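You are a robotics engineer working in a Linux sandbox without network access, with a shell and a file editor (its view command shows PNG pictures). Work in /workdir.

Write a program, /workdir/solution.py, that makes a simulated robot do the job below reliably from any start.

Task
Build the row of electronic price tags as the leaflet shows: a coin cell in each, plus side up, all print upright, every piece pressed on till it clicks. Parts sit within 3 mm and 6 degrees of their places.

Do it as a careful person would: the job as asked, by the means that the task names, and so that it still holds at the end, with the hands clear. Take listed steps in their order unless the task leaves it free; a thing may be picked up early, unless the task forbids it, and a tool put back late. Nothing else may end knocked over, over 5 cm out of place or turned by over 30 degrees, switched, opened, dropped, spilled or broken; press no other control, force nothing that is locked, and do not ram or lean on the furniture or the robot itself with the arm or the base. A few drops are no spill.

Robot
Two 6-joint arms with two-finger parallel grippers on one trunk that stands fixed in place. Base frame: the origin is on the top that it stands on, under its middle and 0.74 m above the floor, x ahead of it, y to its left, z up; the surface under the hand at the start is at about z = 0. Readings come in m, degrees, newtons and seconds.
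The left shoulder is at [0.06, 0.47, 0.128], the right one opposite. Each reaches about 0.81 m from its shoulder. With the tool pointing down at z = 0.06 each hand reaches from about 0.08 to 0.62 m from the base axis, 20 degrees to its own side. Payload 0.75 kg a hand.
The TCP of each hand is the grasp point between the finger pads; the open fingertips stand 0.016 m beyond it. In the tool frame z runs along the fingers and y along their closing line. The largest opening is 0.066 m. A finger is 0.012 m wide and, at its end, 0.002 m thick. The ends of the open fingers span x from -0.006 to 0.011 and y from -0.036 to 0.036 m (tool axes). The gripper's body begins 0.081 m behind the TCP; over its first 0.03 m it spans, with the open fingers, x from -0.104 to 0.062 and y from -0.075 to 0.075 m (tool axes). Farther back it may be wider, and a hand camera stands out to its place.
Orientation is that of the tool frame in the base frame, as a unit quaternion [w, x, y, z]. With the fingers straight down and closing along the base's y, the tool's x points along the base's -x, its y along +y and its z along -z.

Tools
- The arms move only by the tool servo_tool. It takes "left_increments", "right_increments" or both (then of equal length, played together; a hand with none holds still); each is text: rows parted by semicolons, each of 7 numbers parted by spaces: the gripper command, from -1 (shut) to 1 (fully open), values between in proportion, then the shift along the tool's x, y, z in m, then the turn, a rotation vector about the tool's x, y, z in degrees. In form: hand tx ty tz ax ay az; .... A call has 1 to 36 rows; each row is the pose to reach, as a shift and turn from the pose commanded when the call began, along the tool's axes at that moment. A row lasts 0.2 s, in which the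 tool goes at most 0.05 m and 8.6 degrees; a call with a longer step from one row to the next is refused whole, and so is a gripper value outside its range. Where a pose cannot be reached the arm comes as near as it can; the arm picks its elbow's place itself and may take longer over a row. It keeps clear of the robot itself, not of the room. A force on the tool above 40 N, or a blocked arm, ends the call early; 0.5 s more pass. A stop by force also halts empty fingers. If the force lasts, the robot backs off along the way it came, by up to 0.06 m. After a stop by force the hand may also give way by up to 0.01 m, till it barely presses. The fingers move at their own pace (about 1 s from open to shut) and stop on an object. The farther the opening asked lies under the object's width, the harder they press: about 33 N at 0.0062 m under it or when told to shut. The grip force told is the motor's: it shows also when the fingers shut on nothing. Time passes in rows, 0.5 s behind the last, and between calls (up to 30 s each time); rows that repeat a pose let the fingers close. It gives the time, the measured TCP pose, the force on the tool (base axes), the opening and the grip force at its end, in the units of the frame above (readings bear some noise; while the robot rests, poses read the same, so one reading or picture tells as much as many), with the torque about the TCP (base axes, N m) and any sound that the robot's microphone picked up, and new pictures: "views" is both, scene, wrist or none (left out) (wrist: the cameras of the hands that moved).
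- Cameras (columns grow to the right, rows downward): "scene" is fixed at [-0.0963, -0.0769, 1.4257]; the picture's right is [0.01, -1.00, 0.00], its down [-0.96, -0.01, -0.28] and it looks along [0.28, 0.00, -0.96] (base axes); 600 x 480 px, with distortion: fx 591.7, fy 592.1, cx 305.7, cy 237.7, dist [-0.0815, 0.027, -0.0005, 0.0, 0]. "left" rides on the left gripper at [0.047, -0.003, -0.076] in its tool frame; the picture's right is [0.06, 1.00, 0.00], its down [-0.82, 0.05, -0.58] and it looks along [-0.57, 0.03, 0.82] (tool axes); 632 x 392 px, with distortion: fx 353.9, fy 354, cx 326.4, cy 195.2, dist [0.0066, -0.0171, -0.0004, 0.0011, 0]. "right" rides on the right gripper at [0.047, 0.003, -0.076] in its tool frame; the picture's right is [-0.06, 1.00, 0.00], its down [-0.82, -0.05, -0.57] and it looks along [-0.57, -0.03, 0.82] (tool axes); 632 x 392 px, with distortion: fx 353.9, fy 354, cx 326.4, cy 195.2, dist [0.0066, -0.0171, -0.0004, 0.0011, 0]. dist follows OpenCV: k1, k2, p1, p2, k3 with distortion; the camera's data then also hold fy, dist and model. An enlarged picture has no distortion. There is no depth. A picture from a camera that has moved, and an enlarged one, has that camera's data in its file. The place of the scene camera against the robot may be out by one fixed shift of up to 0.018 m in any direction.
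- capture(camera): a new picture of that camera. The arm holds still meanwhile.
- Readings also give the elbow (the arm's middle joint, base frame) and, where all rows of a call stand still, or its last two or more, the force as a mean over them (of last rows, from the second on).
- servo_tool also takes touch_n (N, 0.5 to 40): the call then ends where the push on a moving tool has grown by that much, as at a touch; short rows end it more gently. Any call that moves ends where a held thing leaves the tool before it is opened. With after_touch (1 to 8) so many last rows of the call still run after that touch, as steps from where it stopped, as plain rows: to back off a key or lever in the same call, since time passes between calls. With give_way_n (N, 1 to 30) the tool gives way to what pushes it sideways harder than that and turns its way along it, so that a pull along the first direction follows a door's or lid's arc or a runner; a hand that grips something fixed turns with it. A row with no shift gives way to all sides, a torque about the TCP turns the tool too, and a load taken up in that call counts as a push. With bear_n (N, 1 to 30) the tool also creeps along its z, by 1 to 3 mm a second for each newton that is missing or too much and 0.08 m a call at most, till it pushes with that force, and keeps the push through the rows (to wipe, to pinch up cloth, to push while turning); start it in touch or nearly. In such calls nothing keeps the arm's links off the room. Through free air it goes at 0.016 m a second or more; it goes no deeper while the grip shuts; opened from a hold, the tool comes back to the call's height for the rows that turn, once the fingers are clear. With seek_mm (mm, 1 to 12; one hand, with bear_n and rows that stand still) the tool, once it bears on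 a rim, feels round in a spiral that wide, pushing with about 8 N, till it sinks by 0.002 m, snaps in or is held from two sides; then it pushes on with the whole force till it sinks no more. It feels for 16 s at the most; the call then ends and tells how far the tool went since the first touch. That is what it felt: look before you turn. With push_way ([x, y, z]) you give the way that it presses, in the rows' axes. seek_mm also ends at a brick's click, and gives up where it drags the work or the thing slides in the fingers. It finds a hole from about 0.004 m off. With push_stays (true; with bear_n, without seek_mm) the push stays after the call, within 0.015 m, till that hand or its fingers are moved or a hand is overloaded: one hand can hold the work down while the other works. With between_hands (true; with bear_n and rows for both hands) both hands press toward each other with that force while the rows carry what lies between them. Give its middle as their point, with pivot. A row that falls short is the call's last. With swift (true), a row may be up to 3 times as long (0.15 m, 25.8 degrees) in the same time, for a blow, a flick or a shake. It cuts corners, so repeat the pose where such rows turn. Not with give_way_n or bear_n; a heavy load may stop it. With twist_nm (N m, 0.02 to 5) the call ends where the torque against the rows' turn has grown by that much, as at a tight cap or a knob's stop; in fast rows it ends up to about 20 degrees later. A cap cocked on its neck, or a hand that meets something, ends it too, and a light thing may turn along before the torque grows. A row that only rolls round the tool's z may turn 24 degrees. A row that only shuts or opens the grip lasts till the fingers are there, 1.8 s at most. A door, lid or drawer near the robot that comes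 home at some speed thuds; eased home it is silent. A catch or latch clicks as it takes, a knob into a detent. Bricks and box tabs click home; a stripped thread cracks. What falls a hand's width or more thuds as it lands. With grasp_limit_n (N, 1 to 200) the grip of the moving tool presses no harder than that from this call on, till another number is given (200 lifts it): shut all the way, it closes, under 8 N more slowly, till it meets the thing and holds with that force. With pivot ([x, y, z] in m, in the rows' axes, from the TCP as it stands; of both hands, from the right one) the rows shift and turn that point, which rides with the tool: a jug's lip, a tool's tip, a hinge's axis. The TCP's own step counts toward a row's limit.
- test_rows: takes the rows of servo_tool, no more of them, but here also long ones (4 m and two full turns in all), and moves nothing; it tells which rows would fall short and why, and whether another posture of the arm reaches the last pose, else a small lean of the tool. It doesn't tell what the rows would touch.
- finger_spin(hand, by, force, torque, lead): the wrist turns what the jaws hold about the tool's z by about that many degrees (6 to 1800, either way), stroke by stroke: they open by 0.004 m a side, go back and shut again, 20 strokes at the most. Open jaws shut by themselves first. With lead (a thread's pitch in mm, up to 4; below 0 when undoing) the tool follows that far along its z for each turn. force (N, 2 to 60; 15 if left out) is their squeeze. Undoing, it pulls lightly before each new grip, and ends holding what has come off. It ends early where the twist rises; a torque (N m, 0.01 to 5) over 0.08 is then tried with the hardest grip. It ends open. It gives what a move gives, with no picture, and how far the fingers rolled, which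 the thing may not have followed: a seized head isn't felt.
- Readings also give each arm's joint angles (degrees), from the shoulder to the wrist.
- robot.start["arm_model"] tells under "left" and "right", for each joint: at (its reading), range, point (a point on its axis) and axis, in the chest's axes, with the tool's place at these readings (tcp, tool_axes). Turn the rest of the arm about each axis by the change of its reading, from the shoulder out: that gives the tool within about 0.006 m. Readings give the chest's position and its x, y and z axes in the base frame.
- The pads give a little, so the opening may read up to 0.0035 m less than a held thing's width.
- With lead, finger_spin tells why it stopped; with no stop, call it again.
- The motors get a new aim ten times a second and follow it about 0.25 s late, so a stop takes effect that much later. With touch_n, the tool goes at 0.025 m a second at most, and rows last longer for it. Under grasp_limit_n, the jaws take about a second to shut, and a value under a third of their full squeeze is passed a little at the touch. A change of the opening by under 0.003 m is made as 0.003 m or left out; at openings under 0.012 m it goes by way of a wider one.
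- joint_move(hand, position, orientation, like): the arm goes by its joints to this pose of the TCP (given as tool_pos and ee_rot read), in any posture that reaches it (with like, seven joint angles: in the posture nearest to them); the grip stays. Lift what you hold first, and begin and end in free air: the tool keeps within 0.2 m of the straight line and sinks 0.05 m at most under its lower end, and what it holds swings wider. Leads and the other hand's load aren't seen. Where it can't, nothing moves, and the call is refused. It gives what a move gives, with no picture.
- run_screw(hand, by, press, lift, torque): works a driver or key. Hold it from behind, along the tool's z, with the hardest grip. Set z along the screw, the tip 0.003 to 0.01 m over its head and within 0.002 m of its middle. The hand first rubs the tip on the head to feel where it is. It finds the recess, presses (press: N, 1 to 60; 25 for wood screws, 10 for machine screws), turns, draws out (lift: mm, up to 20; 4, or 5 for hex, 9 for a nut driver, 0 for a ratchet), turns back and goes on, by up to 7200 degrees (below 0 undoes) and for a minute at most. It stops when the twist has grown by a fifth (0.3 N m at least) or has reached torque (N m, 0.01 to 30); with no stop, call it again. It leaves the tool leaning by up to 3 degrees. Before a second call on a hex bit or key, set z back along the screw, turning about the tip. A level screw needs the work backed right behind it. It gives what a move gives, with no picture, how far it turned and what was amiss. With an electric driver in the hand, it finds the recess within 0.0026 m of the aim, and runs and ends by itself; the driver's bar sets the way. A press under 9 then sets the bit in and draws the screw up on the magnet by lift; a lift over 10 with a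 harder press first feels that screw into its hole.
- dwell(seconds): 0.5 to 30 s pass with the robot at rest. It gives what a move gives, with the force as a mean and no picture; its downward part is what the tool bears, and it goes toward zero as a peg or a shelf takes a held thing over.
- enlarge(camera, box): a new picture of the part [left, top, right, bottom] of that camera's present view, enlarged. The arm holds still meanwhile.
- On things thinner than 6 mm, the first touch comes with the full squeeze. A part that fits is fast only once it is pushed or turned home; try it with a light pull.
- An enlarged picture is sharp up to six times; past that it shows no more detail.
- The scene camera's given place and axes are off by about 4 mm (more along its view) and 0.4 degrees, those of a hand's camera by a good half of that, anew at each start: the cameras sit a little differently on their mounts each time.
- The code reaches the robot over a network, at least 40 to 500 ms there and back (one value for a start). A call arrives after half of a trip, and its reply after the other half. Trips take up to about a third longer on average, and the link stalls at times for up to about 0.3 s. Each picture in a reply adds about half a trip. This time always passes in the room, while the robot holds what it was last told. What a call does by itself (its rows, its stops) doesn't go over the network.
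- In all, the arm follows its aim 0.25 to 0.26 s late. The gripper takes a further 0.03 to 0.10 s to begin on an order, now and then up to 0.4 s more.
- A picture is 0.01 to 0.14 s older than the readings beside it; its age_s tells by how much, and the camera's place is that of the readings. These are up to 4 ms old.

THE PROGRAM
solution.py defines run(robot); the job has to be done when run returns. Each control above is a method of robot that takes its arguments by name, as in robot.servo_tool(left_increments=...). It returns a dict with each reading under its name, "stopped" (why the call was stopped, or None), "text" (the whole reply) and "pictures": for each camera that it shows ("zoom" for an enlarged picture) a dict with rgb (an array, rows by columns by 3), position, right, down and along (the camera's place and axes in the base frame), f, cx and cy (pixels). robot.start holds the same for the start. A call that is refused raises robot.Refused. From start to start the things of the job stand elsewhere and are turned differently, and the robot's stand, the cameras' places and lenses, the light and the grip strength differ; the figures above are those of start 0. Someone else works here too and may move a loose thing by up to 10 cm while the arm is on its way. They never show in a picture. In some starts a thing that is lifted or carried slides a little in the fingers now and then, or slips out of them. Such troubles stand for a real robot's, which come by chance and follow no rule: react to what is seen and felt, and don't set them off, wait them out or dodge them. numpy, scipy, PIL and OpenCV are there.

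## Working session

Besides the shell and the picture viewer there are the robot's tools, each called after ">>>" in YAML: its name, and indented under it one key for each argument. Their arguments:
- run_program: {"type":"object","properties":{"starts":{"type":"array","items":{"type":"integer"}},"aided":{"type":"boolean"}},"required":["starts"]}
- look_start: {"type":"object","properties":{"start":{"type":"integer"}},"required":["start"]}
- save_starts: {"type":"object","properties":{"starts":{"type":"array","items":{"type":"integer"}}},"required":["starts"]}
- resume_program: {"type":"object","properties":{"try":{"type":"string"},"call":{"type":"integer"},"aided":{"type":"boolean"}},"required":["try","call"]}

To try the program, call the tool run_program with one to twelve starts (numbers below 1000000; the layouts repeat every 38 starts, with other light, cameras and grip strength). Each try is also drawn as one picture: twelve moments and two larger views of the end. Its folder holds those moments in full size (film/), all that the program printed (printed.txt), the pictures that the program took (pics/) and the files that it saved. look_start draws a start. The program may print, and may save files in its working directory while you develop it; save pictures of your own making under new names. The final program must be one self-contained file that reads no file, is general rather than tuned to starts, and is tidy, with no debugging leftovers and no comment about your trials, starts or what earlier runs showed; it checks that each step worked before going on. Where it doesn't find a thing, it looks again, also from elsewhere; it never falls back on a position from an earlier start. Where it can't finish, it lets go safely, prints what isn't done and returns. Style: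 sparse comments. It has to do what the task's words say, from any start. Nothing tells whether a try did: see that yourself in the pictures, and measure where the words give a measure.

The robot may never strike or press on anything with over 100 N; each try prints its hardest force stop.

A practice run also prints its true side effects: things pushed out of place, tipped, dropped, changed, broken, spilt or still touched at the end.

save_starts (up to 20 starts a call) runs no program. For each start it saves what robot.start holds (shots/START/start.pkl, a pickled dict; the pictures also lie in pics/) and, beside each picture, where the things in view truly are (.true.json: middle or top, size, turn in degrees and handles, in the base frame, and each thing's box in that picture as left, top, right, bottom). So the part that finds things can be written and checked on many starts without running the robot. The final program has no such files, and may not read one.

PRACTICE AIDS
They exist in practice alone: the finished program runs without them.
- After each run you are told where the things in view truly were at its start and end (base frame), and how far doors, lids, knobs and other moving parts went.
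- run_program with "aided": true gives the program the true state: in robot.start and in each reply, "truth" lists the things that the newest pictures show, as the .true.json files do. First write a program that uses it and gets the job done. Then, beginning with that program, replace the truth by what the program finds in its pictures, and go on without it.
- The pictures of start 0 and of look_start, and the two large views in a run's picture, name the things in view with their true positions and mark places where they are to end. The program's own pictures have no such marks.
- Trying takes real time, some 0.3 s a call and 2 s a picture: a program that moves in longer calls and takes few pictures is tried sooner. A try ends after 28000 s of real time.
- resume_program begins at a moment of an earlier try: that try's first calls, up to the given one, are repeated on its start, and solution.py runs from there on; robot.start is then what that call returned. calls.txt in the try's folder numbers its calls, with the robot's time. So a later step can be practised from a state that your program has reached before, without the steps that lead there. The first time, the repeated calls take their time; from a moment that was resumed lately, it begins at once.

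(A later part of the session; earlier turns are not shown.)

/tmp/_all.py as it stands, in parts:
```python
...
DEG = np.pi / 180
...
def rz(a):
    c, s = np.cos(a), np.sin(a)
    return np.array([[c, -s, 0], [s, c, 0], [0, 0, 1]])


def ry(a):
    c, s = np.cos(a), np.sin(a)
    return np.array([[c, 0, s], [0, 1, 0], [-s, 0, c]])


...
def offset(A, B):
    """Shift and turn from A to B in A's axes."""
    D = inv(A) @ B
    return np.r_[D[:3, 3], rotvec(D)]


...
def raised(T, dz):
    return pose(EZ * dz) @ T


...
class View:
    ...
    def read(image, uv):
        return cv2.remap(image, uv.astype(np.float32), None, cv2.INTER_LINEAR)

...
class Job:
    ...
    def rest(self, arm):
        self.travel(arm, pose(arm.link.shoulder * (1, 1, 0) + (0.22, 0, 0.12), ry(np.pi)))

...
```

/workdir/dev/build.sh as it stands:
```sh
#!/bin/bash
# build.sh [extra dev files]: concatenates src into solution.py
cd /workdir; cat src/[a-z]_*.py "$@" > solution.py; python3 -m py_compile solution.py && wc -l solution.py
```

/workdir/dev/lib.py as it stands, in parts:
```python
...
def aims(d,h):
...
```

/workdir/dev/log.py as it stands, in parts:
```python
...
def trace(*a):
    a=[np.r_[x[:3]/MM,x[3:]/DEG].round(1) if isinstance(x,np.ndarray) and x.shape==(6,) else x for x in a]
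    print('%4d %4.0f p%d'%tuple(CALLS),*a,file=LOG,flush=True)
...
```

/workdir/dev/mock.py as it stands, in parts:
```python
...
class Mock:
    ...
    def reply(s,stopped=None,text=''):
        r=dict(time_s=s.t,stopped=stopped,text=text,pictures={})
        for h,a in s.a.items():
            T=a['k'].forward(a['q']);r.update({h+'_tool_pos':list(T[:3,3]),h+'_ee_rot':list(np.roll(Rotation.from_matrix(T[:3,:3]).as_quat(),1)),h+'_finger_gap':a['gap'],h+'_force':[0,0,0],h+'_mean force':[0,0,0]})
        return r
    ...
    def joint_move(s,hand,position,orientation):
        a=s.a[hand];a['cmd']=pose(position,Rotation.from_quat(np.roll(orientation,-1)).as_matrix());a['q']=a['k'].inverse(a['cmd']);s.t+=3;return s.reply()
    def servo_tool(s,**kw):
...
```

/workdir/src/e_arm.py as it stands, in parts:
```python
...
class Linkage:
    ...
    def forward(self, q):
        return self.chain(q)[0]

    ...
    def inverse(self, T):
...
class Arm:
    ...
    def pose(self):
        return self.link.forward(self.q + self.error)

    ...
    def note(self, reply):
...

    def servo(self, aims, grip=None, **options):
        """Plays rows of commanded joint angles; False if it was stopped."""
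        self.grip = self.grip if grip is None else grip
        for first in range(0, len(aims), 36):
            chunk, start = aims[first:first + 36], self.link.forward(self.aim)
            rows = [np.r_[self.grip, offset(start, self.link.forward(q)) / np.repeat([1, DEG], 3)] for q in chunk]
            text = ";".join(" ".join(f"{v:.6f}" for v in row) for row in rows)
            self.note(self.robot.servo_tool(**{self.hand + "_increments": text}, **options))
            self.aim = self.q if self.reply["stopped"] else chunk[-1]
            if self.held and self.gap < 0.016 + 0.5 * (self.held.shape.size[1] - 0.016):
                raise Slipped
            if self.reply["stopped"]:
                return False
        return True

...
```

```bash
cd /workdir && cat src/h_job.py; cat dev/x3.py dev/log.py dev/rec.py
```

```text
# ---------------------------------------------------------------- the job

TRAVEL = 0.05
# Per kind: width between the pads, fingertips' height above the part's bottom, depth of its seat (mm).
HANDLING = {"back": (38, 6, 3), "cell": (24.5, 2, 4), "flag": (38, 8, 3), "stop": (38, 8, 3),
            **{colour: (38, 4.5, 3) for colour in FRONTS}}


def trace(*words):
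    pass


def grasps(kind):
    """Tool poses in the part's frame, each with its drawback."""
    height = HANDLING[kind][1] * MM
    ahead = 6 * MM if SHAPES[kind].size[0] > 0.05 else 0
    turns, leans = ((0.5, 1.5), (0,)) if kind == "cell" else ((0, 1), (0, 10, -10, 20, -20))
    for turn in turns:
        for lean in leans:
            G = flat(0, 0, height, turn * np.pi) @ pose((-ahead, 0, 0), ry(np.pi + lean * DEG)) @ pose(-TIP)
            yield G, abs(lean) / 25


class Job:
    def __init__(self, robot):
        self.robot, self.belief = robot, Belief()
        self.arms = [Arm(robot, hand, self.belief) for hand in ("left", "right")]
        self.room = Room([arm.link.shoulder for arm in self.arms])
        self.things, self.rail, self.active = [], None, None

    # ---- looking

    def measure(self, arm, view, thing, widen=None):
        """Fits the thing where it is expected and learns from it; None if it isn't seen there."""
        G, H = thing.seen_from(arm)
        H = H - adjoint(inv(G)) @ self.belief.rows((arm.index[12:], np.eye(6)))
        view.set_mount(arm.mount)
        to_tool, eye = inv(arm.pose), arm.mount[:3, 3]
        others = [(other.shape, to_tool @ other.pose) for other in self.things if other is not thing and (
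            other is arm.held or other.near(thing.pose[:3, 3] if thing.kind != "rail" else arm.pose[:3, 3], 0.06 + 0.12 * (thing.kind == "rail")))]
        cov = 2 * self.belief.spread(H) + spread(0.7, 0.7, 0.7, 0.7 if thing.kind != "rail" else 0.2)
        fit = Fit(view, thing.shape, G, cov if widen is None else cov + widen, others)
        if fit.quality < 0.55 or fit.count < 30:
            trace("   lost", thing.kind, round(fit.quality, 2), fit.count)
            return None
        ray = fit.middle - apply(inv(fit.T), eye)
        noise = fit.cov + spread(0.15, 0.15, 0.4, 0.15)
        noise[:3, :3] += np.outer(ray, ray) * (norm(ray) / view.f[0] / min(thing.shape.size.max(), 0.07)) ** 2
        residual = offset(G, fit.T) + fit.rest
        fit.surprise = self.belief.surprise(H, residual, noise)
        trace("   see", thing.kind, round(fit.quality, 2), fit.count, offset(G, fit.T), round(fit.surprise))
        if fit.surprise > 25:
            self.belief.loosen(thing.index, 3 * np.diag(offset(G, fit.T) ** 2) + spread(1, 0.5, 0.5, 1))
        self.belief.update(H, residual, noise)
        return fit

    def look(self, arm):
        view = arm.view()
        to_tool, fits = inv(arm.pose), {}
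        if arm.held:
            self.belief.loosen(arm.held.index, spread(0.3, 0.3, 0.5, 0.2))
        eye = apply(arm.pose, arm.mount[:3, 3])
        for thing in sorted(self.things, key=lambda t: (t is not arm.held, norm(t.pose[:3, 3] - eye))):
            P = apply(to_tool @ thing.pose, thing.shape.points[::7])
            shown = view.sees(view.project(P)) & (norm(P - arm.mount[:3, 3], axis=1) < 0.25)
            if shown.mean() > (0.1 if thing.kind == "rail" else 0.4) and not thing.covered:
                fits[thing] = self.measure(arm, view, thing)
        return fits

    # ---- moving

    def travel(self, arm, T):
        low = TRAVEL + 0.02 - arm.pose[2, 3]
        if low > 0.01:
            arm.straight(raised(arm.pose, low))
        arm.follow(self.room.route(arm, arm.link.inverse(raised(T, max(0, TRAVEL + 0.02 - T[2, 3])))))

    def rest(self, arm):
        self.travel(arm, pose(arm.link.shoulder * (1, 1, 0) + (0.22, 0, 0.12), ry(np.pi)))

    def use(self, arm):
        if self.active not in (None, arm):
            self.rest(self.active)
        self.active = arm

    # ---- planning

    def ease(self, arm, T):
        return min(self.room.ease(arm, T), self.room.ease(arm, raised(T, TRAVEL)))

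    def options(self, kind, poses):
        """(score, arm, grasp, pose) for each way to hold the part at one of these poses."""
        return [(self.ease(arm, T @ G) - cost / 2, arm, G, T) for arm in self.arms for G, cost in grasps(kind) for T in poses]

    def direct(self, thing, seats):
        count = len(seats)
        picks, puts = self.options(thing.kind, [thing.pose]), self.options(thing.kind, seats)
        return max(((picks[i // count][0] + score, arm, G, i % count) for i, (score, arm, G, _) in enumerate(puts)), key=first)

    def relay(self, thing, seats):
        """An arm, a grasp and a bare spot from which the part can be taken on to its seat."""
        picks = self.options(thing.kind, [thing.pose])
        puts = [max(group, key=first) for group in zip(*(self.options(thing.kind, [seat]) for seat in seats))]
        picks, puts = ([o for o in group if o[0] > max(group, key=first)[0] - 0.7] for group in (picks, puts))
        bare = self.room.bare.copy()
        for other in self.things:
            if other is not thing:
                corners = apply(other.pose, other.shape.corners)[:, 1::-1]
                cv2.fillConvexPoly(bare.view(np.uint8), np.int32((corners - (MAP_Y[0], MAP_X[0])) / MAP_STEP), 0)
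        space = ndimage.distance_transform_edt(bare) * MAP_STEP
        reach = thing.shape.size[0] / 2 - 0.008
        outline = np.array([(-reach, 0, 0), (reach, 0, 0), (0, 0.02, 0), (0, -0.02, 0)])
        spots = []
        for x in np.arange(0.06, 0.46, 0.02):
            for y in np.arange(-0.36, 0.37, 0.02):
                far = max(min(norm(o[1].link.shoulder[:2] - (x, y)) for o in group) for group in (picks, puts))
                for yaw in np.arange(6) * np.pi / 6 if far < 0.62 and np.hypot(x, y) > 0.12 else ():
                    i, j = ((apply(flat(x, y, 0, yaw), outline)[:, :2] - (MAP_X[0], MAP_Y[0])) / MAP_STEP).astype(int).T
                    spots.append((-max(0, 0.04 - space[i, j].min()) * 100 - max(0, far - 0.5) * 8, x, y, yaw))
        best = (-np.inf,)
        for merit, x, y, yaw in sorted(spots, reverse=True)[:150]:
            for spot in flat(x, y, 0, yaw), flat(x, y, 0, yaw + np.pi):
                if merit + max(picks, key=first)[0] + max(puts, key=first)[0] < best[0] + 0.05:
                    return best
                there = max(((score + self.ease(arm, spot @ G), arm, G) for score, arm, G, _ in picks), key=first)
                onward = max(score + self.ease(arm, spot @ G) for score, arm, G, _ in puts)
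                if merit + there[0] + onward > best[0]:
                    best = (merit + there[0] + onward, there[1], there[2], spot)
        return best

    # ---- handling

    def pick(self, arm, thing, G):
        width = HANDLING[thing.kind][0] * MM
        self.use(arm)
        arm.grip = (width + (0.012 if thing.kind == "cell" else 0.016)) / 0.033 - 1
        self.travel(arm, raised(thing.pose @ G, TRAVEL))
        for _ in range(8):
            if not self.look(arm).get(thing):
                return self.lose(thing, arm)
            miss = offset(thing.pose, arm.pose @ inv(G))
            trace("pick miss", thing.kind, miss)
            if abs(miss[2]) < (0.7 if thing.kind == "cell" else 1.1) * MM and norm(miss[:2]) < 2.2 * MM:
                break
            if self.room.ease(arm, thing.pose @ G) < -5:
                return False
            aside = norm(miss[:2])
            height = TRAVEL if aside > 0.035 else 0.02 if miss[2] > 0.03 or aside > 0.005 else 0
            arm.straight(raised(thing.pose @ G, height), step=0.008)
        arm.set_gap(0)
        trace("shut", arm.gap)
        if abs(arm.gap - width + MM) > 3 * MM:
            arm.set_gap(width + 0.014)
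            self.belief.loosen(thing.index, spread(4, 1, 2, 8))
            return False
        thing.hand_over(arm, spread(1.5, 0.7, 2, 2))
        arm.held = thing
        arm.straight(raised(arm.pose, 0.035))
        self.look(arm)
        trace("held", offset(inv(G), thing.T))
        return True

    def release(self, arm, carrier):
        thing, arm.held = arm.held, None
        thing.hand_over(carrier, spread(0.7, 1, 1.5, 1.5))
        arm.set_gap(arm.gap + (0.006 if thing.kind == "cell" else 0.012))
        arm.straight(raised(arm.pose, 0.02), step=0.007)
        arm.touching = False

    def put_down(self, arm, spot):
        thing = arm.held
        self.travel(arm, raised(spot @ inv(thing.T), TRAVEL))
        self.look(arm)
        arm.straight(raised(spot @ inv(thing.T), 0.008), step=0.01)
        arm.touching = True
        arm.straight(raised(spot @ inv(thing.T), -0.0015), step=0.003)
        self.release(arm, None)
        self.look(arm)

    def press(self, arm, base, forces):
        """Pushes ever harder until there is a click."""
        q, clicks = arm.q, arm.clicks
        for force in forces:
            steady = arm.push(q, -force * base.pose[:3, 2])
            trace("push", force, arm.reply.get(arm.hand + "_mean force"), arm.clicks - clicks, offset(arm.link.forward(q), arm.link.forward(arm.q)))
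            if arm.clicks > clicks or not steady:
                break
        arm.push(q, -2 * EZ)
        self.belief.loosen(self.rail.index, spread(1.0, 0.2, 0.2, 0.3))

    def misfit(self, arm, thing, base, seat):
        """Looks, and tells how far the part is beside and above its seat."""
        fits = self.look(arm)
        miss = offset(base.pose @ seat, thing.pose)
        trace("  miss", thing.kind, miss, bool(fits.get(thing)), bool(fits.get(base)), TRUTH(arm, thing, base, seat))
        corners = thing.shape.corners
        return norm(miss[:2]) if thing.kind == "cell" else np.abs(apply(twist(miss), corners) - corners)[:, :2].max(), miss[2]

    def insert(self, arm, base, seat):
        thing, clicks, presses = arm.held, arm.clicks, 0
        depth = HANDLING[thing.kind][2] * MM

        def goal(height):
            return base.pose @ raised(seat, height) @ inv(thing.T)

        self.travel(arm, goal(0.04))
        self.look(arm)
        arm.straight(goal(depth + 0.010), step=0.01)
        self.look(arm)
        for attempt in range(8):
            arm.straight(goal(depth + 0.003))
            arm.touching = False
            trace("hover")
            if self.misfit(arm, thing, base, seat)[0] > 2 * MM and attempt < 7:
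                continue
            arm.touching = True
            arm.straight(goal(0.001), step=0.002)
            arm.push(arm.q, -4 * EZ)
            self.belief.loosen(self.rail.index, spread(0.5, 0.1, 0.1, 0.15))
            trace("down")
            beside, above = self.misfit(arm, thing, base, seat)
            if arm.clicks == clicks and beside < (1.5 + 0.15 * attempt) * MM:
                if thing.kind == "cell":
                    break
                self.press(arm, base, (10, 15, 20, 25, 30))
                trace("pressed")
                self.misfit(arm, thing, base, seat)
                presses += 1
            if arm.clicks > clicks or presses == 2:
                break
        self.release(arm, base)
        for attempt in range(2):
            trace("left")
            self.misfit(arm, thing, base, seat)
            if arm.clicks > clicks:
                break
            self.poke(arm, thing, base)
        if arm.clicks == clicks:
            trace("NO CLICK", thing.kind)
            self.misfit(arm, thing, base, seat)
            thing.hand_over(None, spread(0.3, 0.3, 0.3, 0.3))
            return False
        trace("SEATED", thing.kind, attempt)
        self.misfit(arm, thing, base, seat)
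        thing.reset(seat, spread(0.25, 0.3, 0.2, 0.2 if thing.kind != "cell" else 5), base)
        if thing.kind in FRONTS:
            for other in self.things:
                other.covered |= other is base or other.kind == "cell" and other.carrier is base
        return True

    def poke(self, arm, thing, base):
        """Presses on the part's middle with the fingers shut."""
        G = inv(thing.pose) @ arm.pose
        G[:3, 3] += (0, 0, 6 * MM if thing.kind == "back" else thing.shape.hi[:, 2].max()) - apply(G, TIP)
        arm.set_gap(0)
        arm.straight(raised(thing.pose @ G, 0.004))
        arm.touching = True
        arm.straight(thing.pose @ G, step=0.002)
        self.press(arm, base, (5, 10, 15, 20, 25, 30))
        self.belief.loosen(thing.index, spread(0.7, 1, 1, 1))
        arm.straight(raised(arm.pose, 0.025), step=0.007)
        arm.touching = False
        arm.set_gap(0.05)

    def fit_all(self, places):
        """Seats a loose part of these kinds at each (kind, base, seat), the easiest first."""
        seated = []
        for _ in range(4 * len(places) + 4):
            if not places:
                break
            plans = []
            for place in places:
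                kind, base, seat = place
                seats = [seat, seat @ HALF_TURN] if kind == "stop" else [seat]
                for thing in self.things:
                    if thing.kind == kind and thing.carrier is None:
                        plans.append((*self.direct(thing, [base.pose @ s for s in seats]), thing, place, seats))
            score, arm, G, which, thing, place, seats = max(plans, key=lambda p: p[0] + 0.3 * (p[1] is self.active))
            trace("PLAN", thing.kind, thing.pose[:3, 3].round(3), place[2][0, 3], arm.hand, round(score, 2))
            spot = None
            if score < -2:
                other = self.relay(thing, [place[1].pose @ s for s in seats])
                trace("RELAY", round(other[0], 2), other[1].hand, other[3][:3, 3])
                if other[0] > score + 0.5:
                    _, arm, G, spot = other
            try:
                if not self.pick(arm, thing, G):
                    continue
                if spot is not None:
                    self.put_down(arm, spot)
                elif self.insert(arm, place[1], seats[which]):
                    places = [p for p in places if p is not place]
                    seated.append((0, place[2][0, 3], thing))
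            except Slipped:
                trace("SLIPPED", thing.kind)
                arm.held, arm.touching = None, False
                thing.hand_over(None, spread(1, 1, 1, 1))
                self.lose(thing, arm)
        return [entry[2] for entry in sorted(seated, key=lambda entry: entry[:2])]

    def build(self):
        def slot(x):
            return flat(x * MM, 0, RAIL_FLOOR * MM)

        backs = self.fit_all([("back", self.rail, slot(x)) for x in TAG_X])
        self.fit_all([("cell", back, flat(RING_X * MM, 0, CELL_SEAT * MM)) for back in backs])
        self.fit_all([(kind, back, flat(0, 0, FRONT_SEAT * MM)) for kind, back in zip(FRONTS, backs)])
        self.fit_all([("flag", self.rail, slot(0))])
        self.fit_all([("stop", self.rail, slot(x)) for x in STOP_X])
        self.rest(self.active)
def _lose(j,thing,arm):
    j.travel(arm,raised(arm.pose,.08));arm.set_gap(.06);arm.view()
    tr=list(LAST);tr+=j.robot.capture(camera='scene')['truth']
    c=[t for t in tr if KIND.get(t['name'])==thing.kind and all(o is thing or o.kind!=thing.kind or norm(o.pose[:2,3]-t['centre'][:2])>.012 for o in j.things)]
    trace('LOST',thing.kind,thing.pose[:3,3].round(3),[(t['centre'],t['tilt']) for t in c])
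    if c:thing.reset(trueT(c[0]),spread(1,1,1+min(c[0]['tilt'],10),2))
    return False
Job.lose=_lose
def run(robot):
    j=Job(robot)
    tr=robot.start['truth']
    for a in j.arms:
        T=pose([.28,a.side*.47,.25],ry(np.pi));q=Rotation.from_matrix(T[:3,:3]).as_quat()
        a.note(robot.joint_move(hand=a.hand,position=list(T[:3,3]),orientation=[q[3],*q[:3]]));a.aim=a.link.inverse(T)
    tr=list({(t['name'],tuple(np.round(t['centre'],2))):t for t in tr+robot.capture(camera='scene')['truth']}.values())
    j.things=[Thing(j.belief,KIND[t['name']],trueT(t),spread(.5,.4,.3+t['tilt'],.4)) for t in tr if t['name'] in KIND]
    j.rail=[t for t in j.things if t.kind=='rail'][0]
    if yaw_of(j.rail.T)>0:j.rail.T=j.rail.T@HALF_TURN
    j.room.front[:]=max(t.T[0,3] for t in j.things)+.04;j.room.bare[:]=True;j.room.bare[MAP_X>j.rail.T[0,3]-.06]=False
    j.build()


KIND={'tag rail':'rail','coin cell':'cell','end stop':'stop','tag back':'back','sale flag':'flag','noodle sauce tag front':'orange','pickled greens tag front':'green','stock powder tag front':'red','table salt tag front':'black','cell stand':'stand'}
def trueT(t): return flat(t['centre'][0],t['centre'][1],t['foot_top_z'][0],t['yaw']*DEG)
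np.set_printoptions(suppress=True,linewidth=200)
LOG=open('log.txt','w');CALLS=[0,0,0];LAST=[]
def trace(*a):
    a=[np.r_[x[:3]/MM,x[3:]/DEG].round(1) if isinstance(x,np.ndarray) and x.shape==(6,) else x for x in a]
    print('%4d %4.0f p%d'%tuple(CALLS),*a,file=LOG,flush=True)
def _near(tr,t):
    c=[x for x in tr if KIND.get(x['name'])==t.kind]
    return min(c,key=lambda x:norm(np.array(x['centre'])-t.pose[:3,3])) if c else None
def TRUTH(arm,thing,base,seat):
    tr=LAST;a,b=_near(tr,thing),_near(tr,base)
    if not(a and b):return ''
    B=trueT(b)
    if abs(wrap(yaw_of(B)-yaw_of(base.pose)))>2:B=B@HALF_TURN
    d=apply(inv(B@seat),[*a['centre'][:2],a['foot_top_z'][0]])/MM
    return 'true %.1f %.1f %.0f yaw %.0f tilt %d'%(*d,wrap((a['yaw']*DEG-yaw_of(B@seat))*2)/2/DEG,a['tilt'])


import pickle as _pk
class _Rec:
    def __init__(s,robot):
        s._r=robot;s.start=robot.start;s.Refused=robot.Refused;s._n=0;s._f=None;s._put('start',{},robot.start)
    def _put(s,name,k,r):
        r=dict(r);CALLS[0]+=name!='start';CALLS[1]=r.get('time_s',CALLS[1])
        if r.get('pictures'):
            CALLS[2]+=name!='start'
            r['pictures']={c:{**p,'rgb':cv2.imencode('.jpg',p['rgb'],[cv2.IMWRITE_JPEG_QUALITY,97,cv2.IMWRITE_JPEG_SAMPLING_FACTOR,cv2.IMWRITE_JPEG_SAMPLING_FACTOR_444])[1]} for c,p in r['pictures'].items()}
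        s.note(name,k,r)
        if 'truth' in r:LAST[:]=r['truth']
        odd=[l for l in r.get('text','').splitlines() if not l.startswith(('left_','right_','chest','time','left joints','right joints','truth','stops so far'))]
        if name!='start' and(odd or r.get('stopped')) and(name!='capture' or 'heard' in r['text']):trace('!!',name,r.get('stopped'),' / '.join(odd)[:400])
    def note(s,name,k,r=None):
        if s._f is None or s._f.tell()>30e6:
            s._f=open('rec%02d.pkl'%s._n,'wb');s._n+=1
        _pk.dump((name,k,r),s._f);s._f.flush()
    def __getattr__(s,name):
        def f(**k):
            r=getattr(s._r,name)(**k);s._put(name,k,r);return r
        return f
_view=Arm.view
def _v(a):
    v=_view(a);NOTE('state',dict(hand=a.hand,pose=a.pose,mount=a.mount,gap=a.gap,things=[(m.kind,m.pose,m.carrier is a,m.covered,id(m)) for m in a.belief.members if isinstance(m,Thing)]));return v
Arm.view=_v
_run=run
def run(robot):
    global NOTE
    r=_Rec(robot);NOTE=r.note
    _run(r)
```

```bash
cd /workdir && cat dev/mock.py dev/lib.py dev/t8.py dev/sv.py dev/lg.sh dev/mv.py dev/pv.py
```

```text
"""Kinematic stand-in for smoke tests: python3 mock.py START [slip prob] [move prob]"""
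import sys,os,pickle,json,glob,time,numpy as np
os.makedirs('/tmp/mock',exist_ok=True);os.chdir('/tmp/mock')
exec(compile(open('/workdir/solution.py').read(),'/workdir/solution.py','exec'))
KN={'tag rail':'rail','coin cell':'cell','end stop':'stop','tag back':'back','sale flag':'flag','noodle sauce tag front':'orange','pickled greens tag front':'green','stock powder tag front':'red','table salt tag front':'black','cell stand':'stand'}
class Mock:
    class Refused(Exception):pass
    def __init__(s,n,slip,move):
        s.rng=np.random.default_rng(n);s.slip,s.move=slip,move;st=pickle.load(open(f'/workdir/shots/{n%38}/start.pkl','rb'));tr={}
        for f in glob.glob(f'/workdir/shots/{n%38}/pics/*.true.json'):
            for t in json.load(open(f))['things']:tr[t['name'],tuple(t['centre'])]=t
        tT=lambda t:flat(*t['centre'][:2],t['foot_top_z'][0],t['yaw']*DEG)
        s.o=[dict(name=t['name'],k=KN[t['name']],T=tT(t),on=None,fix=False) for t in tr.values() if t['name'] in KN and t['name']!='cell stand']
        c=[o['T'] for o in s.o if o['k']=='cell'];T=c[0].copy();T[:3,3]=np.mean([x[:3,3] for x in c],0)*(1,1,0);s.o.append(dict(name='cell stand',k='stand',T=T,on=None,fix=True))
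        s.rail=[o for o in s.o if o['k']=='rail'][0];s.bg=[(Shape([box(-220,220,-50,50,0,3,'mat')]),raised(s.rail['T'],-.003))]
        x=max(o['T'][0,3] for o in s.o)+.05;s.bg.append((Shape([box(0,5,-440,440,0,265,'paper')]),pose((x,0,0),ry(.4))))
        s.t=0;s.a={};s.pic=st['pictures']
        for h in('left','right'):
            k=Linkage(st,h);T=pose(st[h+'_tool_pos'],Rotation.from_quat(np.roll(st[h+'_ee_rot'],-1)).as_matrix());p=st['pictures'][h]
            s.a[h]=dict(k=k,cmd=T,q=k.inverse(T),e=s.rng.normal(size=6)*Arm.OFFSET*.8,gap=.066,held=None,m=inv(T)@pose(p['position'],Rotation.from_matrix(np.c_[p['right'],p['down'],p['along']]).as_matrix()),dm=twist(s.rng.normal(size=6)*np.repeat([.001,.003],3)))
        s.start={**st,**s.reply(),'pictures':st['pictures'],'truth':s.truth()}
    def truth(s):return [dict(name=o['name'],centre=list(s.W(o)[:3,3]),foot_top_z=[s.W(o)[2,3]],yaw=yaw_of(s.W(o))/DEG,tilt=0) for o in s.o]
    def tool(s,a):return a['k'].forward(a['q']+a['e'])
    def W(s,o):return o['T'] if o['on'] is None else s.tool(o['on'])@o['T']
    def reply(s,stopped=None,text=''):
        r=dict(time_s=s.t,stopped=stopped,text=text,pictures={})
        for h,a in s.a.items():
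            T=a['k'].forward(a['q']);r.update({h+'_tool_pos':list(T[:3,3]),h+'_ee_rot':list(np.roll(Rotation.from_matrix(T[:3,:3]).as_quat(),1)),h+'_finger_gap':a['gap'],h+'_force':[0,0,0],h+'_mean force':[0,0,0]})
        return r
    def seat(s,o):
        R=s.rail['T'];k=o['k'];B=[b['T'] for b in s.o if b['k']=='back' and b['fix']]
        S=[b@flat(RING_X*MM,0,CELL_SEAT*MM) for b in B] if k=='cell' else [b@flat(0,0,FRONT_SEAT*MM) for b in B] if k in FRONTS else [R@flat(x*MM,0,.004,y) for x in dict(back=TAG_X,stop=STOP_X,flag=[0]).get(k,[]) for y in(0,np.pi)]
        for T in S:
            d=offset(T,s.W(o))
            if norm(d[:2])<.002 and abs(d[5])<.1:return T
    def support(s,o):
        T=s.seat(o)
        if T is not None:return T[2,3]+.0014*(not o['fix'])
        if o['fix']:return o['T'][2,3]
        P=apply(s.W(o),np.r_[SHAPES[o['k']].corners*.6,np.zeros((1,3))]);z=0
        for sh,T in s.bg[:1]+[(SHAPES[b['k']],b['T']) for b in s.o if b is not o and b['on'] is None and(b['fix'] or b['k']=='rail')]:
            if (np.abs(apply(inv(T),P))[:,:2]<sh.size[:2]/2).all(1).any():z=max(z,T[2,3]+sh.size[2])
        return z
    def settle(s,o):
        T=s.W(o);o['on']=None;o['T']=T;o['T']=flat(*T[:2,3],s.support(o),yaw_of(T))
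    def joint_move(s,hand,position,orientation):
        a=s.a[hand];a['cmd']=pose(position,Rotation.from_quat(np.roll(orientation,-1)).as_matrix());a['q']=a['k'].inverse(a['cmd']);s.t+=3;return s.reply()
    def servo_tool(s,**kw):
        h='left' if 'left_increments' in kw else 'right';a=s.a[h];rows=np.array([r.split() for r in kw[h+'_increments'].split(';')],float);text='';stop=None
        assert len(rows)<=36 and np.isfinite(rows).all();last=base=a['cmd'];q0=a['q']
        for r in rows:
            T=base@twist(r[1:]*np.repeat([1,DEG],3));d=offset(last,T);assert norm(d[:3])<.05 and norm(d[3:])<8.6*DEG;last=T;s.t+=.2
            if a['held'] and not a['held']['fix'] and norm(d[:3])>.01 and s.rng.random()<s.slip/10:
                o=a['held'];a['held']=None;o['T']=o['T']@flat(*s.rng.normal(size=2)*.01,0,s.rng.normal()*.4);s.settle(o);stop='left the tool';print('mock: slip',o['k']);break
            a['cmd']=T;q=a['k'].inverse(T);c=q+np.array([0,.2,.55,0,-.1,0])*DEG+np.eye(6)[1]*1.9*DEG*norm((a['k'].chain(q)[1][3]-a['k'].shoulder)[:2])+s.rng.normal(size=6)*.04*DEG;a['q']=np.clip(a['q'],c-Arm.FRICTION,c+Arm.FRICTION)
        s.t+=.7;want=(rows[0,0]+1)*.033;tip=apply(s.tool(a),TIP);o=a['held'];deep=-tip[2]
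        if o and not o['fix']:deep=s.support(o)-s.W(o)[2,3]
        elif o:deep=o['T'][2,3]+.006-tip[2]
        elif a['gap']<.01:
            for b in s.o:
                if b['k'] not in('rail','stand') and (np.abs(apply(inv(b['T']),tip))[:2]<SHAPES[b['k']].size[:2]/2).all():
                    d=b['T'][2,3]+(.006 if b['k']=='back' else SHAPES[b['k']].size[2])-tip[2]
                    if d>deep:deep,o=d,b
        if deep>0:
            tq=a['k'].jacobian(a['q'])[:3].T@s.tool(a)[2,:3];F=deep/(tq@(tq/Arm.STIFFNESS));T=raised(s.tool(a),deep)
            if F>3:T0=s.tool(dict(a,q=q0));T0[2,3]=T[2,3];T=T0
            a['q']=a['k'].inverse(T)-a['e']
            if o and not o['fix'] and F>14 and s.seat(o) is not None:o['T']=s.seat(o);o['on']=None;o['fix']=True;text='heard: snap'
        if a['held'] and want>a['gap']+.002:
            if not a['held']['fix']:s.settle(a['held'])
            a['held']=None
        if not a['held']:
            for o in s.o if want<a['gap'] else():
                sz=SHAPES[o['k']].size;p=apply(inv(o['T']),tip)
                if not o['fix'] and o['k']!='rail' and(np.abs(p[:2])<sz[:2]/2).all() and p[2]<sz[2] and want<sz[1]<a['gap']:
                    G=inv(s.tool(a))@o['T'];G[1,3]=0;o['T']=G;o['on']=a;a['held']=o;want=sz[1]-.001
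            a['gap']=want
        if stop:a['cmd']=a['k'].forward(a['q'])
        if not a['held'] and len(rows)>5 and s.rng.random()<s.move:
            for o in s.o:
                if not o['fix'] and o['on'] is None and o['k'] not in('rail','cell') and norm(o['T'][:2,3]-tip[:2])<.03:
                    o['T']=o['T']@flat(*s.rng.uniform(-.07,.07,2),0,s.rng.normal()*.5);s.settle(o);print('mock: moved',o['k'])
        return s.reply(stop,text)
    def capture(s,camera):
        s.t+=.3
        if camera=='scene':return dict(text='',pictures={},truth=s.truth())
        a=s.a[camera];p=s.pic[camera];C=s.tool(a)@a['m']@a['dm'];f=p['f'];K=2;v,u=(np.mgrid[:392*K,:632*K].astype('f4')+.5)/K-.5
        rays=np.stack([(u-p['cx'])/f,(v-p['cy'])/f,u*0+1],-1)@C[:3,:3].T.astype('f4');eye=C[:3,3];depth=np.where(rays[...,2]<-.01,-eye[2]/rays[...,2],9)
        im=(COLOUR['wood'].astype('f4')*(1+.05*np.sin((eye[0]+rays[...,0]*depth)*200))[...,None]).astype('f4')
        for sh,T in s.bg+[(SHAPES[o['k']],s.W(o)) for o in s.o]:
            Q=apply(inv(C)@T,np.r_[sh.corners,sh.corners+EZ*sh.size[2]] if sh.size[2]<.1 else sh.points)
            if Q[:,2].max()<.02:continue
            uv=(Q[:,:2]/np.maximum(Q[:,2:],.01)*f+(p['cx'],p['cy']))*K;lo,hi=np.clip([uv.min(0)-4,uv.max(0)+4],0,(632*K,392*K)).astype(int);w=np.s_[lo[1]:hi[1],lo[0]:hi[0]]
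            if not depth[w].size:continue
            d,c=sh.cast(apply(inv(T),eye),rays[w].reshape(-1,3)@T[:3,:3]);d=d.reshape(depth[w].shape);m=d<depth[w];depth[w][m]=d[m];c=np.maximum(c,-160*c);im[w][m]=c.reshape(*d.shape,3)[m]
        im=cv2.resize(im,(632,392),interpolation=cv2.INTER_AREA)
        for o in finger_outlines(a['gap']):
            Q=apply(inv(a['m']@a['dm']),o);cv2.fillPoly(im,[np.int32(Q[:,:2]/Q[:,2:]*f+(p['cx'],p['cy']))],(25,25,25))
        im=(cv2.GaussianBlur(im,(0,0),.6)+s.rng.normal(size=im.shape)*2).clip(0,255).astype('u1')
        return dict(text='',truth=s.truth(),pictures={camera:dict(rgb=im,f=f,cx=p['cx'],cy=p['cy'])})
m=Mock(int(sys.argv[1]),*(list(map(float,sys.argv[2:]))+[0,0])[:2]);t0=time.time();run(m)
print('mock: seated',sum(o['fix'] for o in m.o)-1,'of',len(m.o)-2,'sim',round(m.t),'real',round(time.time()-t0))
import glob,pickle,sys,time,os
_src=''.join(open(f).read() for f in sorted(glob.glob('/workdir/src/[a-y]_*.py')))
open('/tmp/_all.py','w').write(_src)
exec(compile(_src,'/tmp/_all.py','exec'))
from mont import mont
np.set_printoptions(suppress=True,precision=2,linewidth=200)
def qR(q): return Rotation.from_quat([q[1],q[2],q[3],q[0]]).as_matrix()
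def toolT(r,h): return pose(r[h+'_tool_pos'],qR(r[h+'_ee_rot']))
def camT(p): return pose(p['position'],Rotation.from_matrix(np.c_[p['right'],p['down'],p['along']]).as_matrix())
KIND={'tag rail':'rail','coin cell':'cell','end stop':'stop','tag back':'back','sale flag':'flag','noodle sauce tag front':'orange','pickled greens tag front':'green','stock powder tag front':'red','table salt tag front':'black','cell stand':'stand'}
def trueT(t): return flat(t['centre'][0],t['centre'][1],t['centre'][2]-t['size'][2]/2,t['yaw']*DEG)
def overlay(view,fits,S=2):
    im=cv2.resize(view.rgb[...,::-1].clip(0,255).astype('u1'),None,fx=S,fy=S,interpolation=cv2.INTER_CUBIC)
    for f in fits:
        if not hasattr(f,'edges'):continue
        for uv,ok in zip(f.edges.uv,f.edges.found):
            cv2.circle(im,tuple(int(v) for v in ((uv+.5)*S-.5)*8),6,(0,255,0) if ok else (0,0,255),-1,cv2.LINE_AA,3)
    return im
def show(x): return np.r_[x[:3]/MM,x[3:]/DEG]
def load(d):
    out=[]
    for f in sorted(glob.glob(d+'/rec*.pkl')):
        with open(f,'rb') as fh:
            while True:
                try: out.append(pickle.load(fh))
                except EOFError: break
    return out
def pic(r,c):
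    p=r['pictures'][c];return {**p,'rgb':cv2.imdecode(p['rgb'],1)}
def rundir(n): return glob.glob('/workdir/runs/%03d_*'%n)[0]
def views(d):
    out=[]
    for n,k,r in load(d):
        if r and n!='start':
            for h in('left','right'):
                if h in r.get('pictures',{}):
                    p=pic(r,h);Tt=toolT(r,h);v=View(p,inv(Tt)@camT(p),r[h+'_finger_gap']);v.T=Tt;v.hand=h;v.r=r;out.append(v)
    return out
def aims(d,h):
    L=load(d);k=Linkage(L[0][2],h);cur=toolT(L[0][2],h);q0=k.inverse(cur)
    for n,kw,r in L:
        if n=='joint_move' and kw['hand']==h: cur=pose(kw['position'],qR(kw['orientation']));q0=k.inverse(toolT(r,h))
        if n=='servo_tool' and h+'_increments' in kw:
            rows=np.array([[float(x) for x in row.split()] for row in kw[h+'_increments'].split(';')])
            a0=k.inverse(cur);cur=cur@twist(rows[-1,1:]*np.repeat([1,DEG],3));q=k.inverse(toolT(r,h))
            yield dict(a0=a0,a=k.inverse(cur),q0=q0,q=q,rows=rows,kw=kw,r=r)
            q0=q
            if r['stopped']:cur=toolT(r,h)
def steps(d):
    """numbered calls with the state noted before each capture"""
    out=[];n=0
    for name,k,r in load(d):
        if name=='state':out[-1]['state']=k
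        elif r is not None:
            n+=name!='start';out.append(dict(n=n,name=name,k=k,r=r))
    return out
def draw(s,edges=True,S=1):
    st=s['state'];v=View(pic(s['r'],st['hand']),st['mount'],st['gap'])
    im=cv2.resize(v.rgb[...,::-1].astype('u1'),None,fx=S,fy=S,interpolation=cv2.INTER_CUBIC)
    for kind,T,held,cov,_ in st['things'] if edges else():
        G=inv(st['pose'])@T;e=visible_edges(v,SHAPES[kind],G)
        for uv in v.project(apply(G,e[0]))[::2]:cv2.circle(im,tuple(int(x) for x in ((uv+.5)*S-.5)*8),5,(255,0,255) if held else (255,255,0),-1,cv2.LINE_AA,3)
    cv2.putText(im,str(s['n']),(5,im.shape[0]-8),0,.7,(255,255,255),2);return im
from lib import *
import collections
rows=[]
def trace(*a):
    if 'cand' in a[0]:cur.append(a[1:])
for s in map(int,sys.argv[1:]):
    d='/workdir/runs/009_start%d'%s;V=[v for v in views(d) if v.T[2,3]>.2];t0=time.time();hit=collections.Counter()
    tr={(t['name'],tuple(t['centre'])):t for v in V for t in v.r['truth'] if KIND.get(t['name']) not in(None,'rail','stand','cell')}.values()
    for i,v in enumerate(V):
        cur=[];F=detect(v,v.T,('back','flag','stop')+FRONTS,[])
        for k,at,sc,q,n,al in cur:
            t=min(tr,key=lambda t:norm(at-t['centre'][:2]));ok=norm(at-t['centre'][:2])<.05 and KIND[t['name']] in family(k)
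            rows.append((s,i,k,ok,KIND[t['name']]==k,sc,q,n,al,at))
        for k,f in F:
            T=v.T@f.T;t=min(tr,key=lambda t:norm(T[:2,3]-t['centre'][:2]));dy=wrap(yaw_of(T)-t['yaw']*DEG)/DEG
            if norm(T[:2,3]-t['centre'][:2])<.05 and KIND[t['name']]==k and(abs(dy)<15 or k=='stop' and abs(dy)>165):hit[k,tuple(t['centre'][:2])]+=1
            else:print('  FALSE',s,i,k,T[:3,3],'near',KIND[t['name']],t['centre'],round(dy),round(f.score,2),round(f.quality,2))
    print(s,'%.1fs/view'%((time.time()-t0)/len(V)),[(KIND[t['name']][:3],hit[KIND[t['name']],tuple(t['centre'][:2])]) for t in tr],flush=True)
pickle.dump(rows,open('/tmp/rows%s.pkl'%sys.argv[1],'wb'))
from lib import *
st=pickle.load(open('/workdir/shots/0/start.pkl','rb'))
class R:start=st
b=Belief();arms=[Arm(R,h,b) for h in('left','right')];room=Room([a.link.shoulder for a in arms]);room.front[:]=.35;room.sides=[-.62,.62]
a=arms[1];v=View(st['pictures']['right'],a.mount,float(sys.argv[1]))
X=np.array([(x,y,.008) for x in np.arange(-.05,.58,.025) for y in np.arange(-.575,.58,.025) if np.hypot(x,y)>.1 and np.hypot(x-.06,abs(y)-.47)>.13 and not(x<.06 and abs(y)>.38)])
mir=np.array([np.argmin(norm(X-(x,-y,z),axis=1)) for x,y,z in X])
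ring=np.array([(0,0,0)]+[(.04*np.cos(t),.04*np.sin(t),0) for t in np.arange(8)*np.pi/4])
def P(az,r,z,lean,yaw,side=-1):return pose(arms[1].link.shoulder*(1,1,0)+rz(az*DEG)@(r,0,z),rz(az*DEG)@ry(np.pi-lean*DEG)@rz(yaw*DEG))
C=[];M=[]
for az in range(-15,96,15):
 for r in(.26,.34,.42,.5):
  for z in(.3,.36):
   for lean in(0,15,30,40):
    for yaw in(-150,-120,-90,-45,0,45,90,120,150):
        T=P(az,r,z,lean,yaw);q=a.link.inverse(T)
        if room.ease(a,T)<-.5 or room.clearance(a,q)<.04:continue
        Q=apply(inv(T),X[:,None]+ring);eye=apply(T,a.mount[:3,3]);d=X-eye
        ok=v.sees(v.project(Q),5).all(1)&(apply(v.to_camera,Q)[...,2]>.05).all(1)&(norm(d,axis=1)<.54)&(norm(d[:,:2],axis=1)<-d[:,2]*1.1)
        C.append((az,r,z,lean,yaw));M.append(ok*1+ok[mir]*1)
M=np.array(M);print(len(C),len(X),(M.sum(0)==0).sum())
val=lambda c:(np.minimum(c,1)+.25*(c>1)).sum(-1)
for N in(5,6,8):
    best=None
    for trial in range(30):
        S=list(RNG.integers(len(C),size=N))
        for it in range(4):
            for i in range(N):S[i]=int(val(M[S].sum(0)-M[S[i]]+M).argmax())
        c=M[S].sum(0)
        if best is None or val(c)>best[0]:best=val(c),sorted(C[i] for i in S),(c>0).mean(),(c>1).mean(),X[(c==0)&(X[:,1]<=0)][:,:2]
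    print(N,best[1:4]);print(best[4].round(2).tolist() if len(best[4])<30 else len(best[4]))
#!/bin/bash
# lg.sh RUN from to [pattern to drop]
awk -v a=$2 -v b=$3 '$1>=a && $1<=b' /workdir/runs/$1/log.txt | grep -vE "${4:-see }" | awk '{$2="";$3="";print}' | sed 's/  */ /g;s/\[ /[/g;s/ \]/]/g;s/True/T/g;s/False/F/g' | cut -c1-120
import sys,glob,pickle,numpy as np
np.set_printoptions(suppress=True,precision=3,linewidth=200)
def calls(d,last=1e9):
    n=0
    for f in sorted(glob.glob(d+'/rec*.pkl')):
        fh=open(f,'rb')
        while n<=last:
            try:name,k,r=pickle.load(fh)
            except EOFError:break
            if r is not None:n+=name!='start';yield n,name,k,r
if __name__=='__main__':
  d='/workdir/runs/'+sys.argv[1];a,b=int(sys.argv[2]),int(sys.argv[3]);what=sys.argv[4];prev=None
  for n,name,k,r in calls(d,b):
    if n<a:continue
    t=[(x['centre'],x['yaw'],x['tilt']) for x in r.get('truth',[]) if what in x['name']]
    if len(sys.argv)>5:
        if t and(prev is None or np.linalg.norm(np.subtract(t[0][0],prev))>.004):print(n,t);prev=t[0][0]
    else:print(n,name,[(h[0],r[h+'_tool_pos']) for h in('left','right') if h+'_increments' in k],t or '',[l for l in r['text'].splitlines() if 'reach' in l or 'stopped' in l or 'heard' in l])
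from lib import *
d=rundir(int(sys.argv[1])) if sys.argv[1].isdigit() else sys.argv[1];S={s['n']:s for s in steps(d)}
ims=[]
for a in sys.argv[2:]:
    n=int(a.rstrip('r'))
    while 'state' not in S[n]:n+=1
    ims.append(draw(S[n],not a.endswith('r')))
mont(ims,2 if len(ims)<=4 else 3,'/workdir/dev/m.png',1 if len(ims)<=4 else .8)
```

```bash
cd /workdir && ls runs shots/0 shots/0/pics; cat dev/mont.py; cat dev/x2.py dev/x4.py | head -60; nproc; free -m
```

```text
runs:
004_start1
005_start1
006_start1
007_start1
008_start1
009_start0
009_start12
009_start13
009_start17
009_start19
009_start2
009_start25
009_start3
009_start31
009_start34
009_start5
009_start9
010_start0
011_start0
012_start0
013_start0
014_start0
014_start1
014_start13
014_start16
014_start31
014_start5
015_start0
015_start13
015_start31
015_start5

shots/0:
pics
start.pkl

shots/0/pics:
000_left.json
000_left.png
000_left.true.json
000_right.json
000_right.png
000_right.true.json
000_scene.json
000_scene.png
000_scene.true.json
import cv2,sys,numpy as np
def mont(ims,cols,out,scale=1):
    ims=[cv2.imread(i) if isinstance(i,str) else i for i in ims]
    ims=[cv2.resize(i,None,fx=scale,fy=scale,interpolation=cv2.INTER_CUBIC if scale>1 else cv2.INTER_AREA) for i in ims]
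    h=max(i.shape[0] for i in ims);w=max(i.shape[1] for i in ims)
    rows=(len(ims)+cols-1)//cols
    M=np.zeros((rows*h,cols*w,3),np.uint8)
    for k,i in enumerate(ims):
        M[k//cols*h:k//cols*h+i.shape[0],k%cols*w:k%cols*w+i.shape[1]]=i
    cv2.imwrite(out,M)
if __name__=='__main__':
    mont(sys.argv[4:],int(sys.argv[2]),sys.argv[1],float(sys.argv[3]))
def run(robot):
    B,arms,things=setup(robot);a=arms['left'];R=np.random.default_rng(1)
    f=lambda x:' '.join('%6.2f'%v for v in x/DEG)
    for P in([.36,.08,.07],[.25,.25,.07]):
        travel(a,pose(P,rz(np.pi/2)@ry(np.pi)))
        c=a.aim.copy();q=c.copy()
        log('stairs')
        for s in [1]*8+[-1]*16+[1]*8:
            q=q+s*DEG*np.array([.1,.2,.15,.1,.1,.1]);a.servo([q]);log('S',f(q-c),'|',f(a.q-c))
        W=np.array([.3,.75,.45,.2,.3,.3])*DEG
        for name,amps in(('d1',[(-1)**k*(2.2-.15*k) for k in range(12)]),('d2',np.repeat([(-1)**k*(1.8-.2*k) for k in range(7)],2)),('d3',[(-1)**k*(3-.4*k) for k in range(7)]),('up',[-2,-2,-1,0,1,1]),('hold',[0]*6)):
            E=[]
            for i in range(10):
                q=c+R.uniform(-.5,.5,6)*DEG
                a.servo([q+W*x for x in amps]+[q]);E.append(a.q-q)
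            log(name,'mean',f(np.mean(E,0)),'sd',f(np.std(E,0)))
def run(robot):
    j=Job(robot);j.room.front[:]=.55
    things=[Thing(j.belief,KIND[t['name']],trueT(t),spread(.5,.3,.3+t['tilt'],.4)) for t in robot.start['truth'] if t['name'] in KIND];j.things=things
    for a in j.arms:
        T=pose([.28,a.side*.47,.25],ry(np.pi));q=Rotation.from_matrix(T[:3,:3]).as_quat()
        a.note(robot.joint_move(hand=a.hand,position=list(T[:3,3]),orientation=[q[3],*q[:3]]));a.aim=a.link.inverse(T)
    def near(k,x,y):return min([t for t in things if t.kind==k],key=lambda t:norm(t.T[:2,3]-(x,y)))
    L,R=j.arms;rail=near('rail',0,0)
    def zoom(a,t,p,size):
        v=View(robot.start['pictures'][a.hand],a.mount,a.gap);P=apply(inv(a.pose)@t.pose,p);uv=v.project(P);w=max(53,354*size/norm(P-a.mount[:3,3]));h=w*392/632
        c=np.clip(uv,(w,h),(632-w,392-h))
        r=robot.enlarge(camera=a.hand,box=[int(c[0]-w),int(c[1]-h),int(c[0]+w),int(c[1]+h)])
        NOTE('state',dict(hand=a.hand,pose=a.pose,mount=a.mount,gap=a.gap,read=a.link.forward(a.q),things=[(t.kind,t.pose,False,False,id(t))],p=p))
    for a,t,p,size in((L,near('back',.274,.255),(0,0,.005),.065),(L,rail,(-.165,0,.004),.07),(L,near('cell',.26,.08),(0,0,0),.04),(R,rail,(.165,0,.004),.07),(R,near('green',0,0),(0,0,.005),.065),(R,near('flag',0,0),(0,0,.008),.05),(R,near('stop',.28,-.13),(0,0,.008),.05)):
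        j.use(a);n=0
        for k,(az,back,z,lean) in enumerate(((0,-.02,.06,0),(90,.06,.06,0),(180,.17,.045,10),(270,.19,.05,12),(45,.19,.05,12),(225,.04,.06,0),(135,.1,.05,0),(90,.19,.05,12))):
            T=t.pose@pose(p)@flat(0,0,0,az*DEG)@pose((-back,0,0),ry(np.pi-lean*DEG));T[2,3]=z
            if j.room.ease(a,T)<-2.5:continue
            j.travel(a,T);a.straight(T)
            if n<2:j.look(a)
            zoom(a,t,p,size);n+=1
        trace(t.kind,n)
    j.rest(R)
    for T in(pose([.3,.15,.2],ry(np.pi/2)),pose([.3,.15,.2],ry(np.pi/2)@rz(np.pi/2))):
        T[:3,:3]=rz(-60*DEG)@T[:3,:3];T[:3,3]=(.36,-.05,.25);q=Rotation.from_matrix(T[:3,:3]).as_quat()
        L.note(robot.joint_move(hand='left',position=list(T[:3,3]),orientation=[q[3],*q[:3]]))
        robot.enlarge(camera='scene',box=[140,100,340,260])
2
               total        used        free      shared  buff/cache   available
Mem:            3984         356        3398          13         463        3628
Swap:              0           0           0
```

View /workdir/start0/pics/000_scene.png

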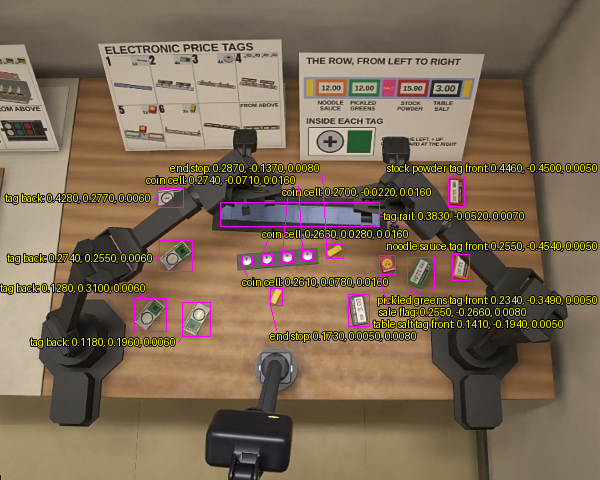

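```bash
cd /workdir && python3 - <<'EOF'
import re
p='src/e_arm.py';s=open(p).read()
s=s.replace('''    def servo(self, aims, grip=None, **options):
        """Plays rows of commanded joint angles; False if it was stopped."""
        self.grip = self.grip if grip is None else grip
        for first in range(0, len(aims), 36):
            chunk, start = aims[first:first + 36], self.link.forward(self.aim)
            rows = [np.r_[self.grip, offset(start, self.link.forward(q)) / np.repeat([1, DEG], 3)] for q in chunk]
            text = ";".join(" ".join(f"{v:.6f}" for v in row) for row in rows)
            self.note(self.robot.servo_tool(**{self.hand + "_increments": text}, **options))
''','''    def sync(self, lift):
        """Rises a little by a move after which the commanded pose is known."""
        T = raised(self.link.forward(self.q), lift)
        turn = np.roll(Rotation.from_matrix(T[:3, :3]).as_quat(), 1)
        self.note(self.robot.joint_move(hand=self.hand, position=T[:3, 3].tolist(), orientation=turn.tolist(),
                                        like=list(self.reply[self.hand + "_joint angles"])))
        self.aim = self.link.inverse(T)

    def rows_for(self, aims):
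        start = self.link.forward(self.aim)
        rows = [np.r_[self.grip, offset(start, self.link.forward(q)) / np.repeat([1, DEG], 3)] for q in aims]
        return {self.hand + "_increments": ";".join(" ".join(f"{v:.6f}" for v in row) for row in rows)}

    def servo(self, aims, grip=None, **options):
        """Plays rows of commanded joint angles; False if it was stopped."""
        self.grip = self.grip if grip is None else grip
        for first in range(0, len(aims), 36):
            chunk = aims[first:first + 36]
            self.note(self.robot.servo_tool(**self.rows_for(chunk), **options))
''')
open(p,'w').write(s)
EOF
cat > dev/x5.py <<'EOF'
def run(robot):
    j=Job(robot)
    for a in j.arms:
        a.sync(.02);trace('sync',offset(a.link.forward(a.aim),a.link.forward(a.q)))
        j.rest(a)
    a=j.arms[0];n=0
    def P(az,r,z,lean,yaw):return pose(a.link.shoulder*(1,1,0)+rz(az*DEG)@(r,0,z),rz((az+yaw)*DEG)@ry(np.pi+lean*DEG))
    out={}
    for az in(-20,-90):
      for z in(.02,.08):
        for yaw in(-150,-120,-90,-45,0,45,90,120,150):
            for lean in(-20,0,20):
                qs=[a.link.inverse(P(az,r,z,lean,yaw)) for r in np.arange(.28,.099,-.01)]
                pre=list(np.linspace(a.aim,qs[0],5)[1:-1])
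                try:t=robot.test_rows(**a.rows_for(pre+qs))['text']
                except robot.Refused as e:t='REF '+str(e)
                out[az,z,yaw,lean]=t
    _pk.dump(out,open('rows.pkl','wb'))
EOF
dev/build.sh dev/log.py dev/x5.py dev/rec.py
```

```text
1207 solution.py
```

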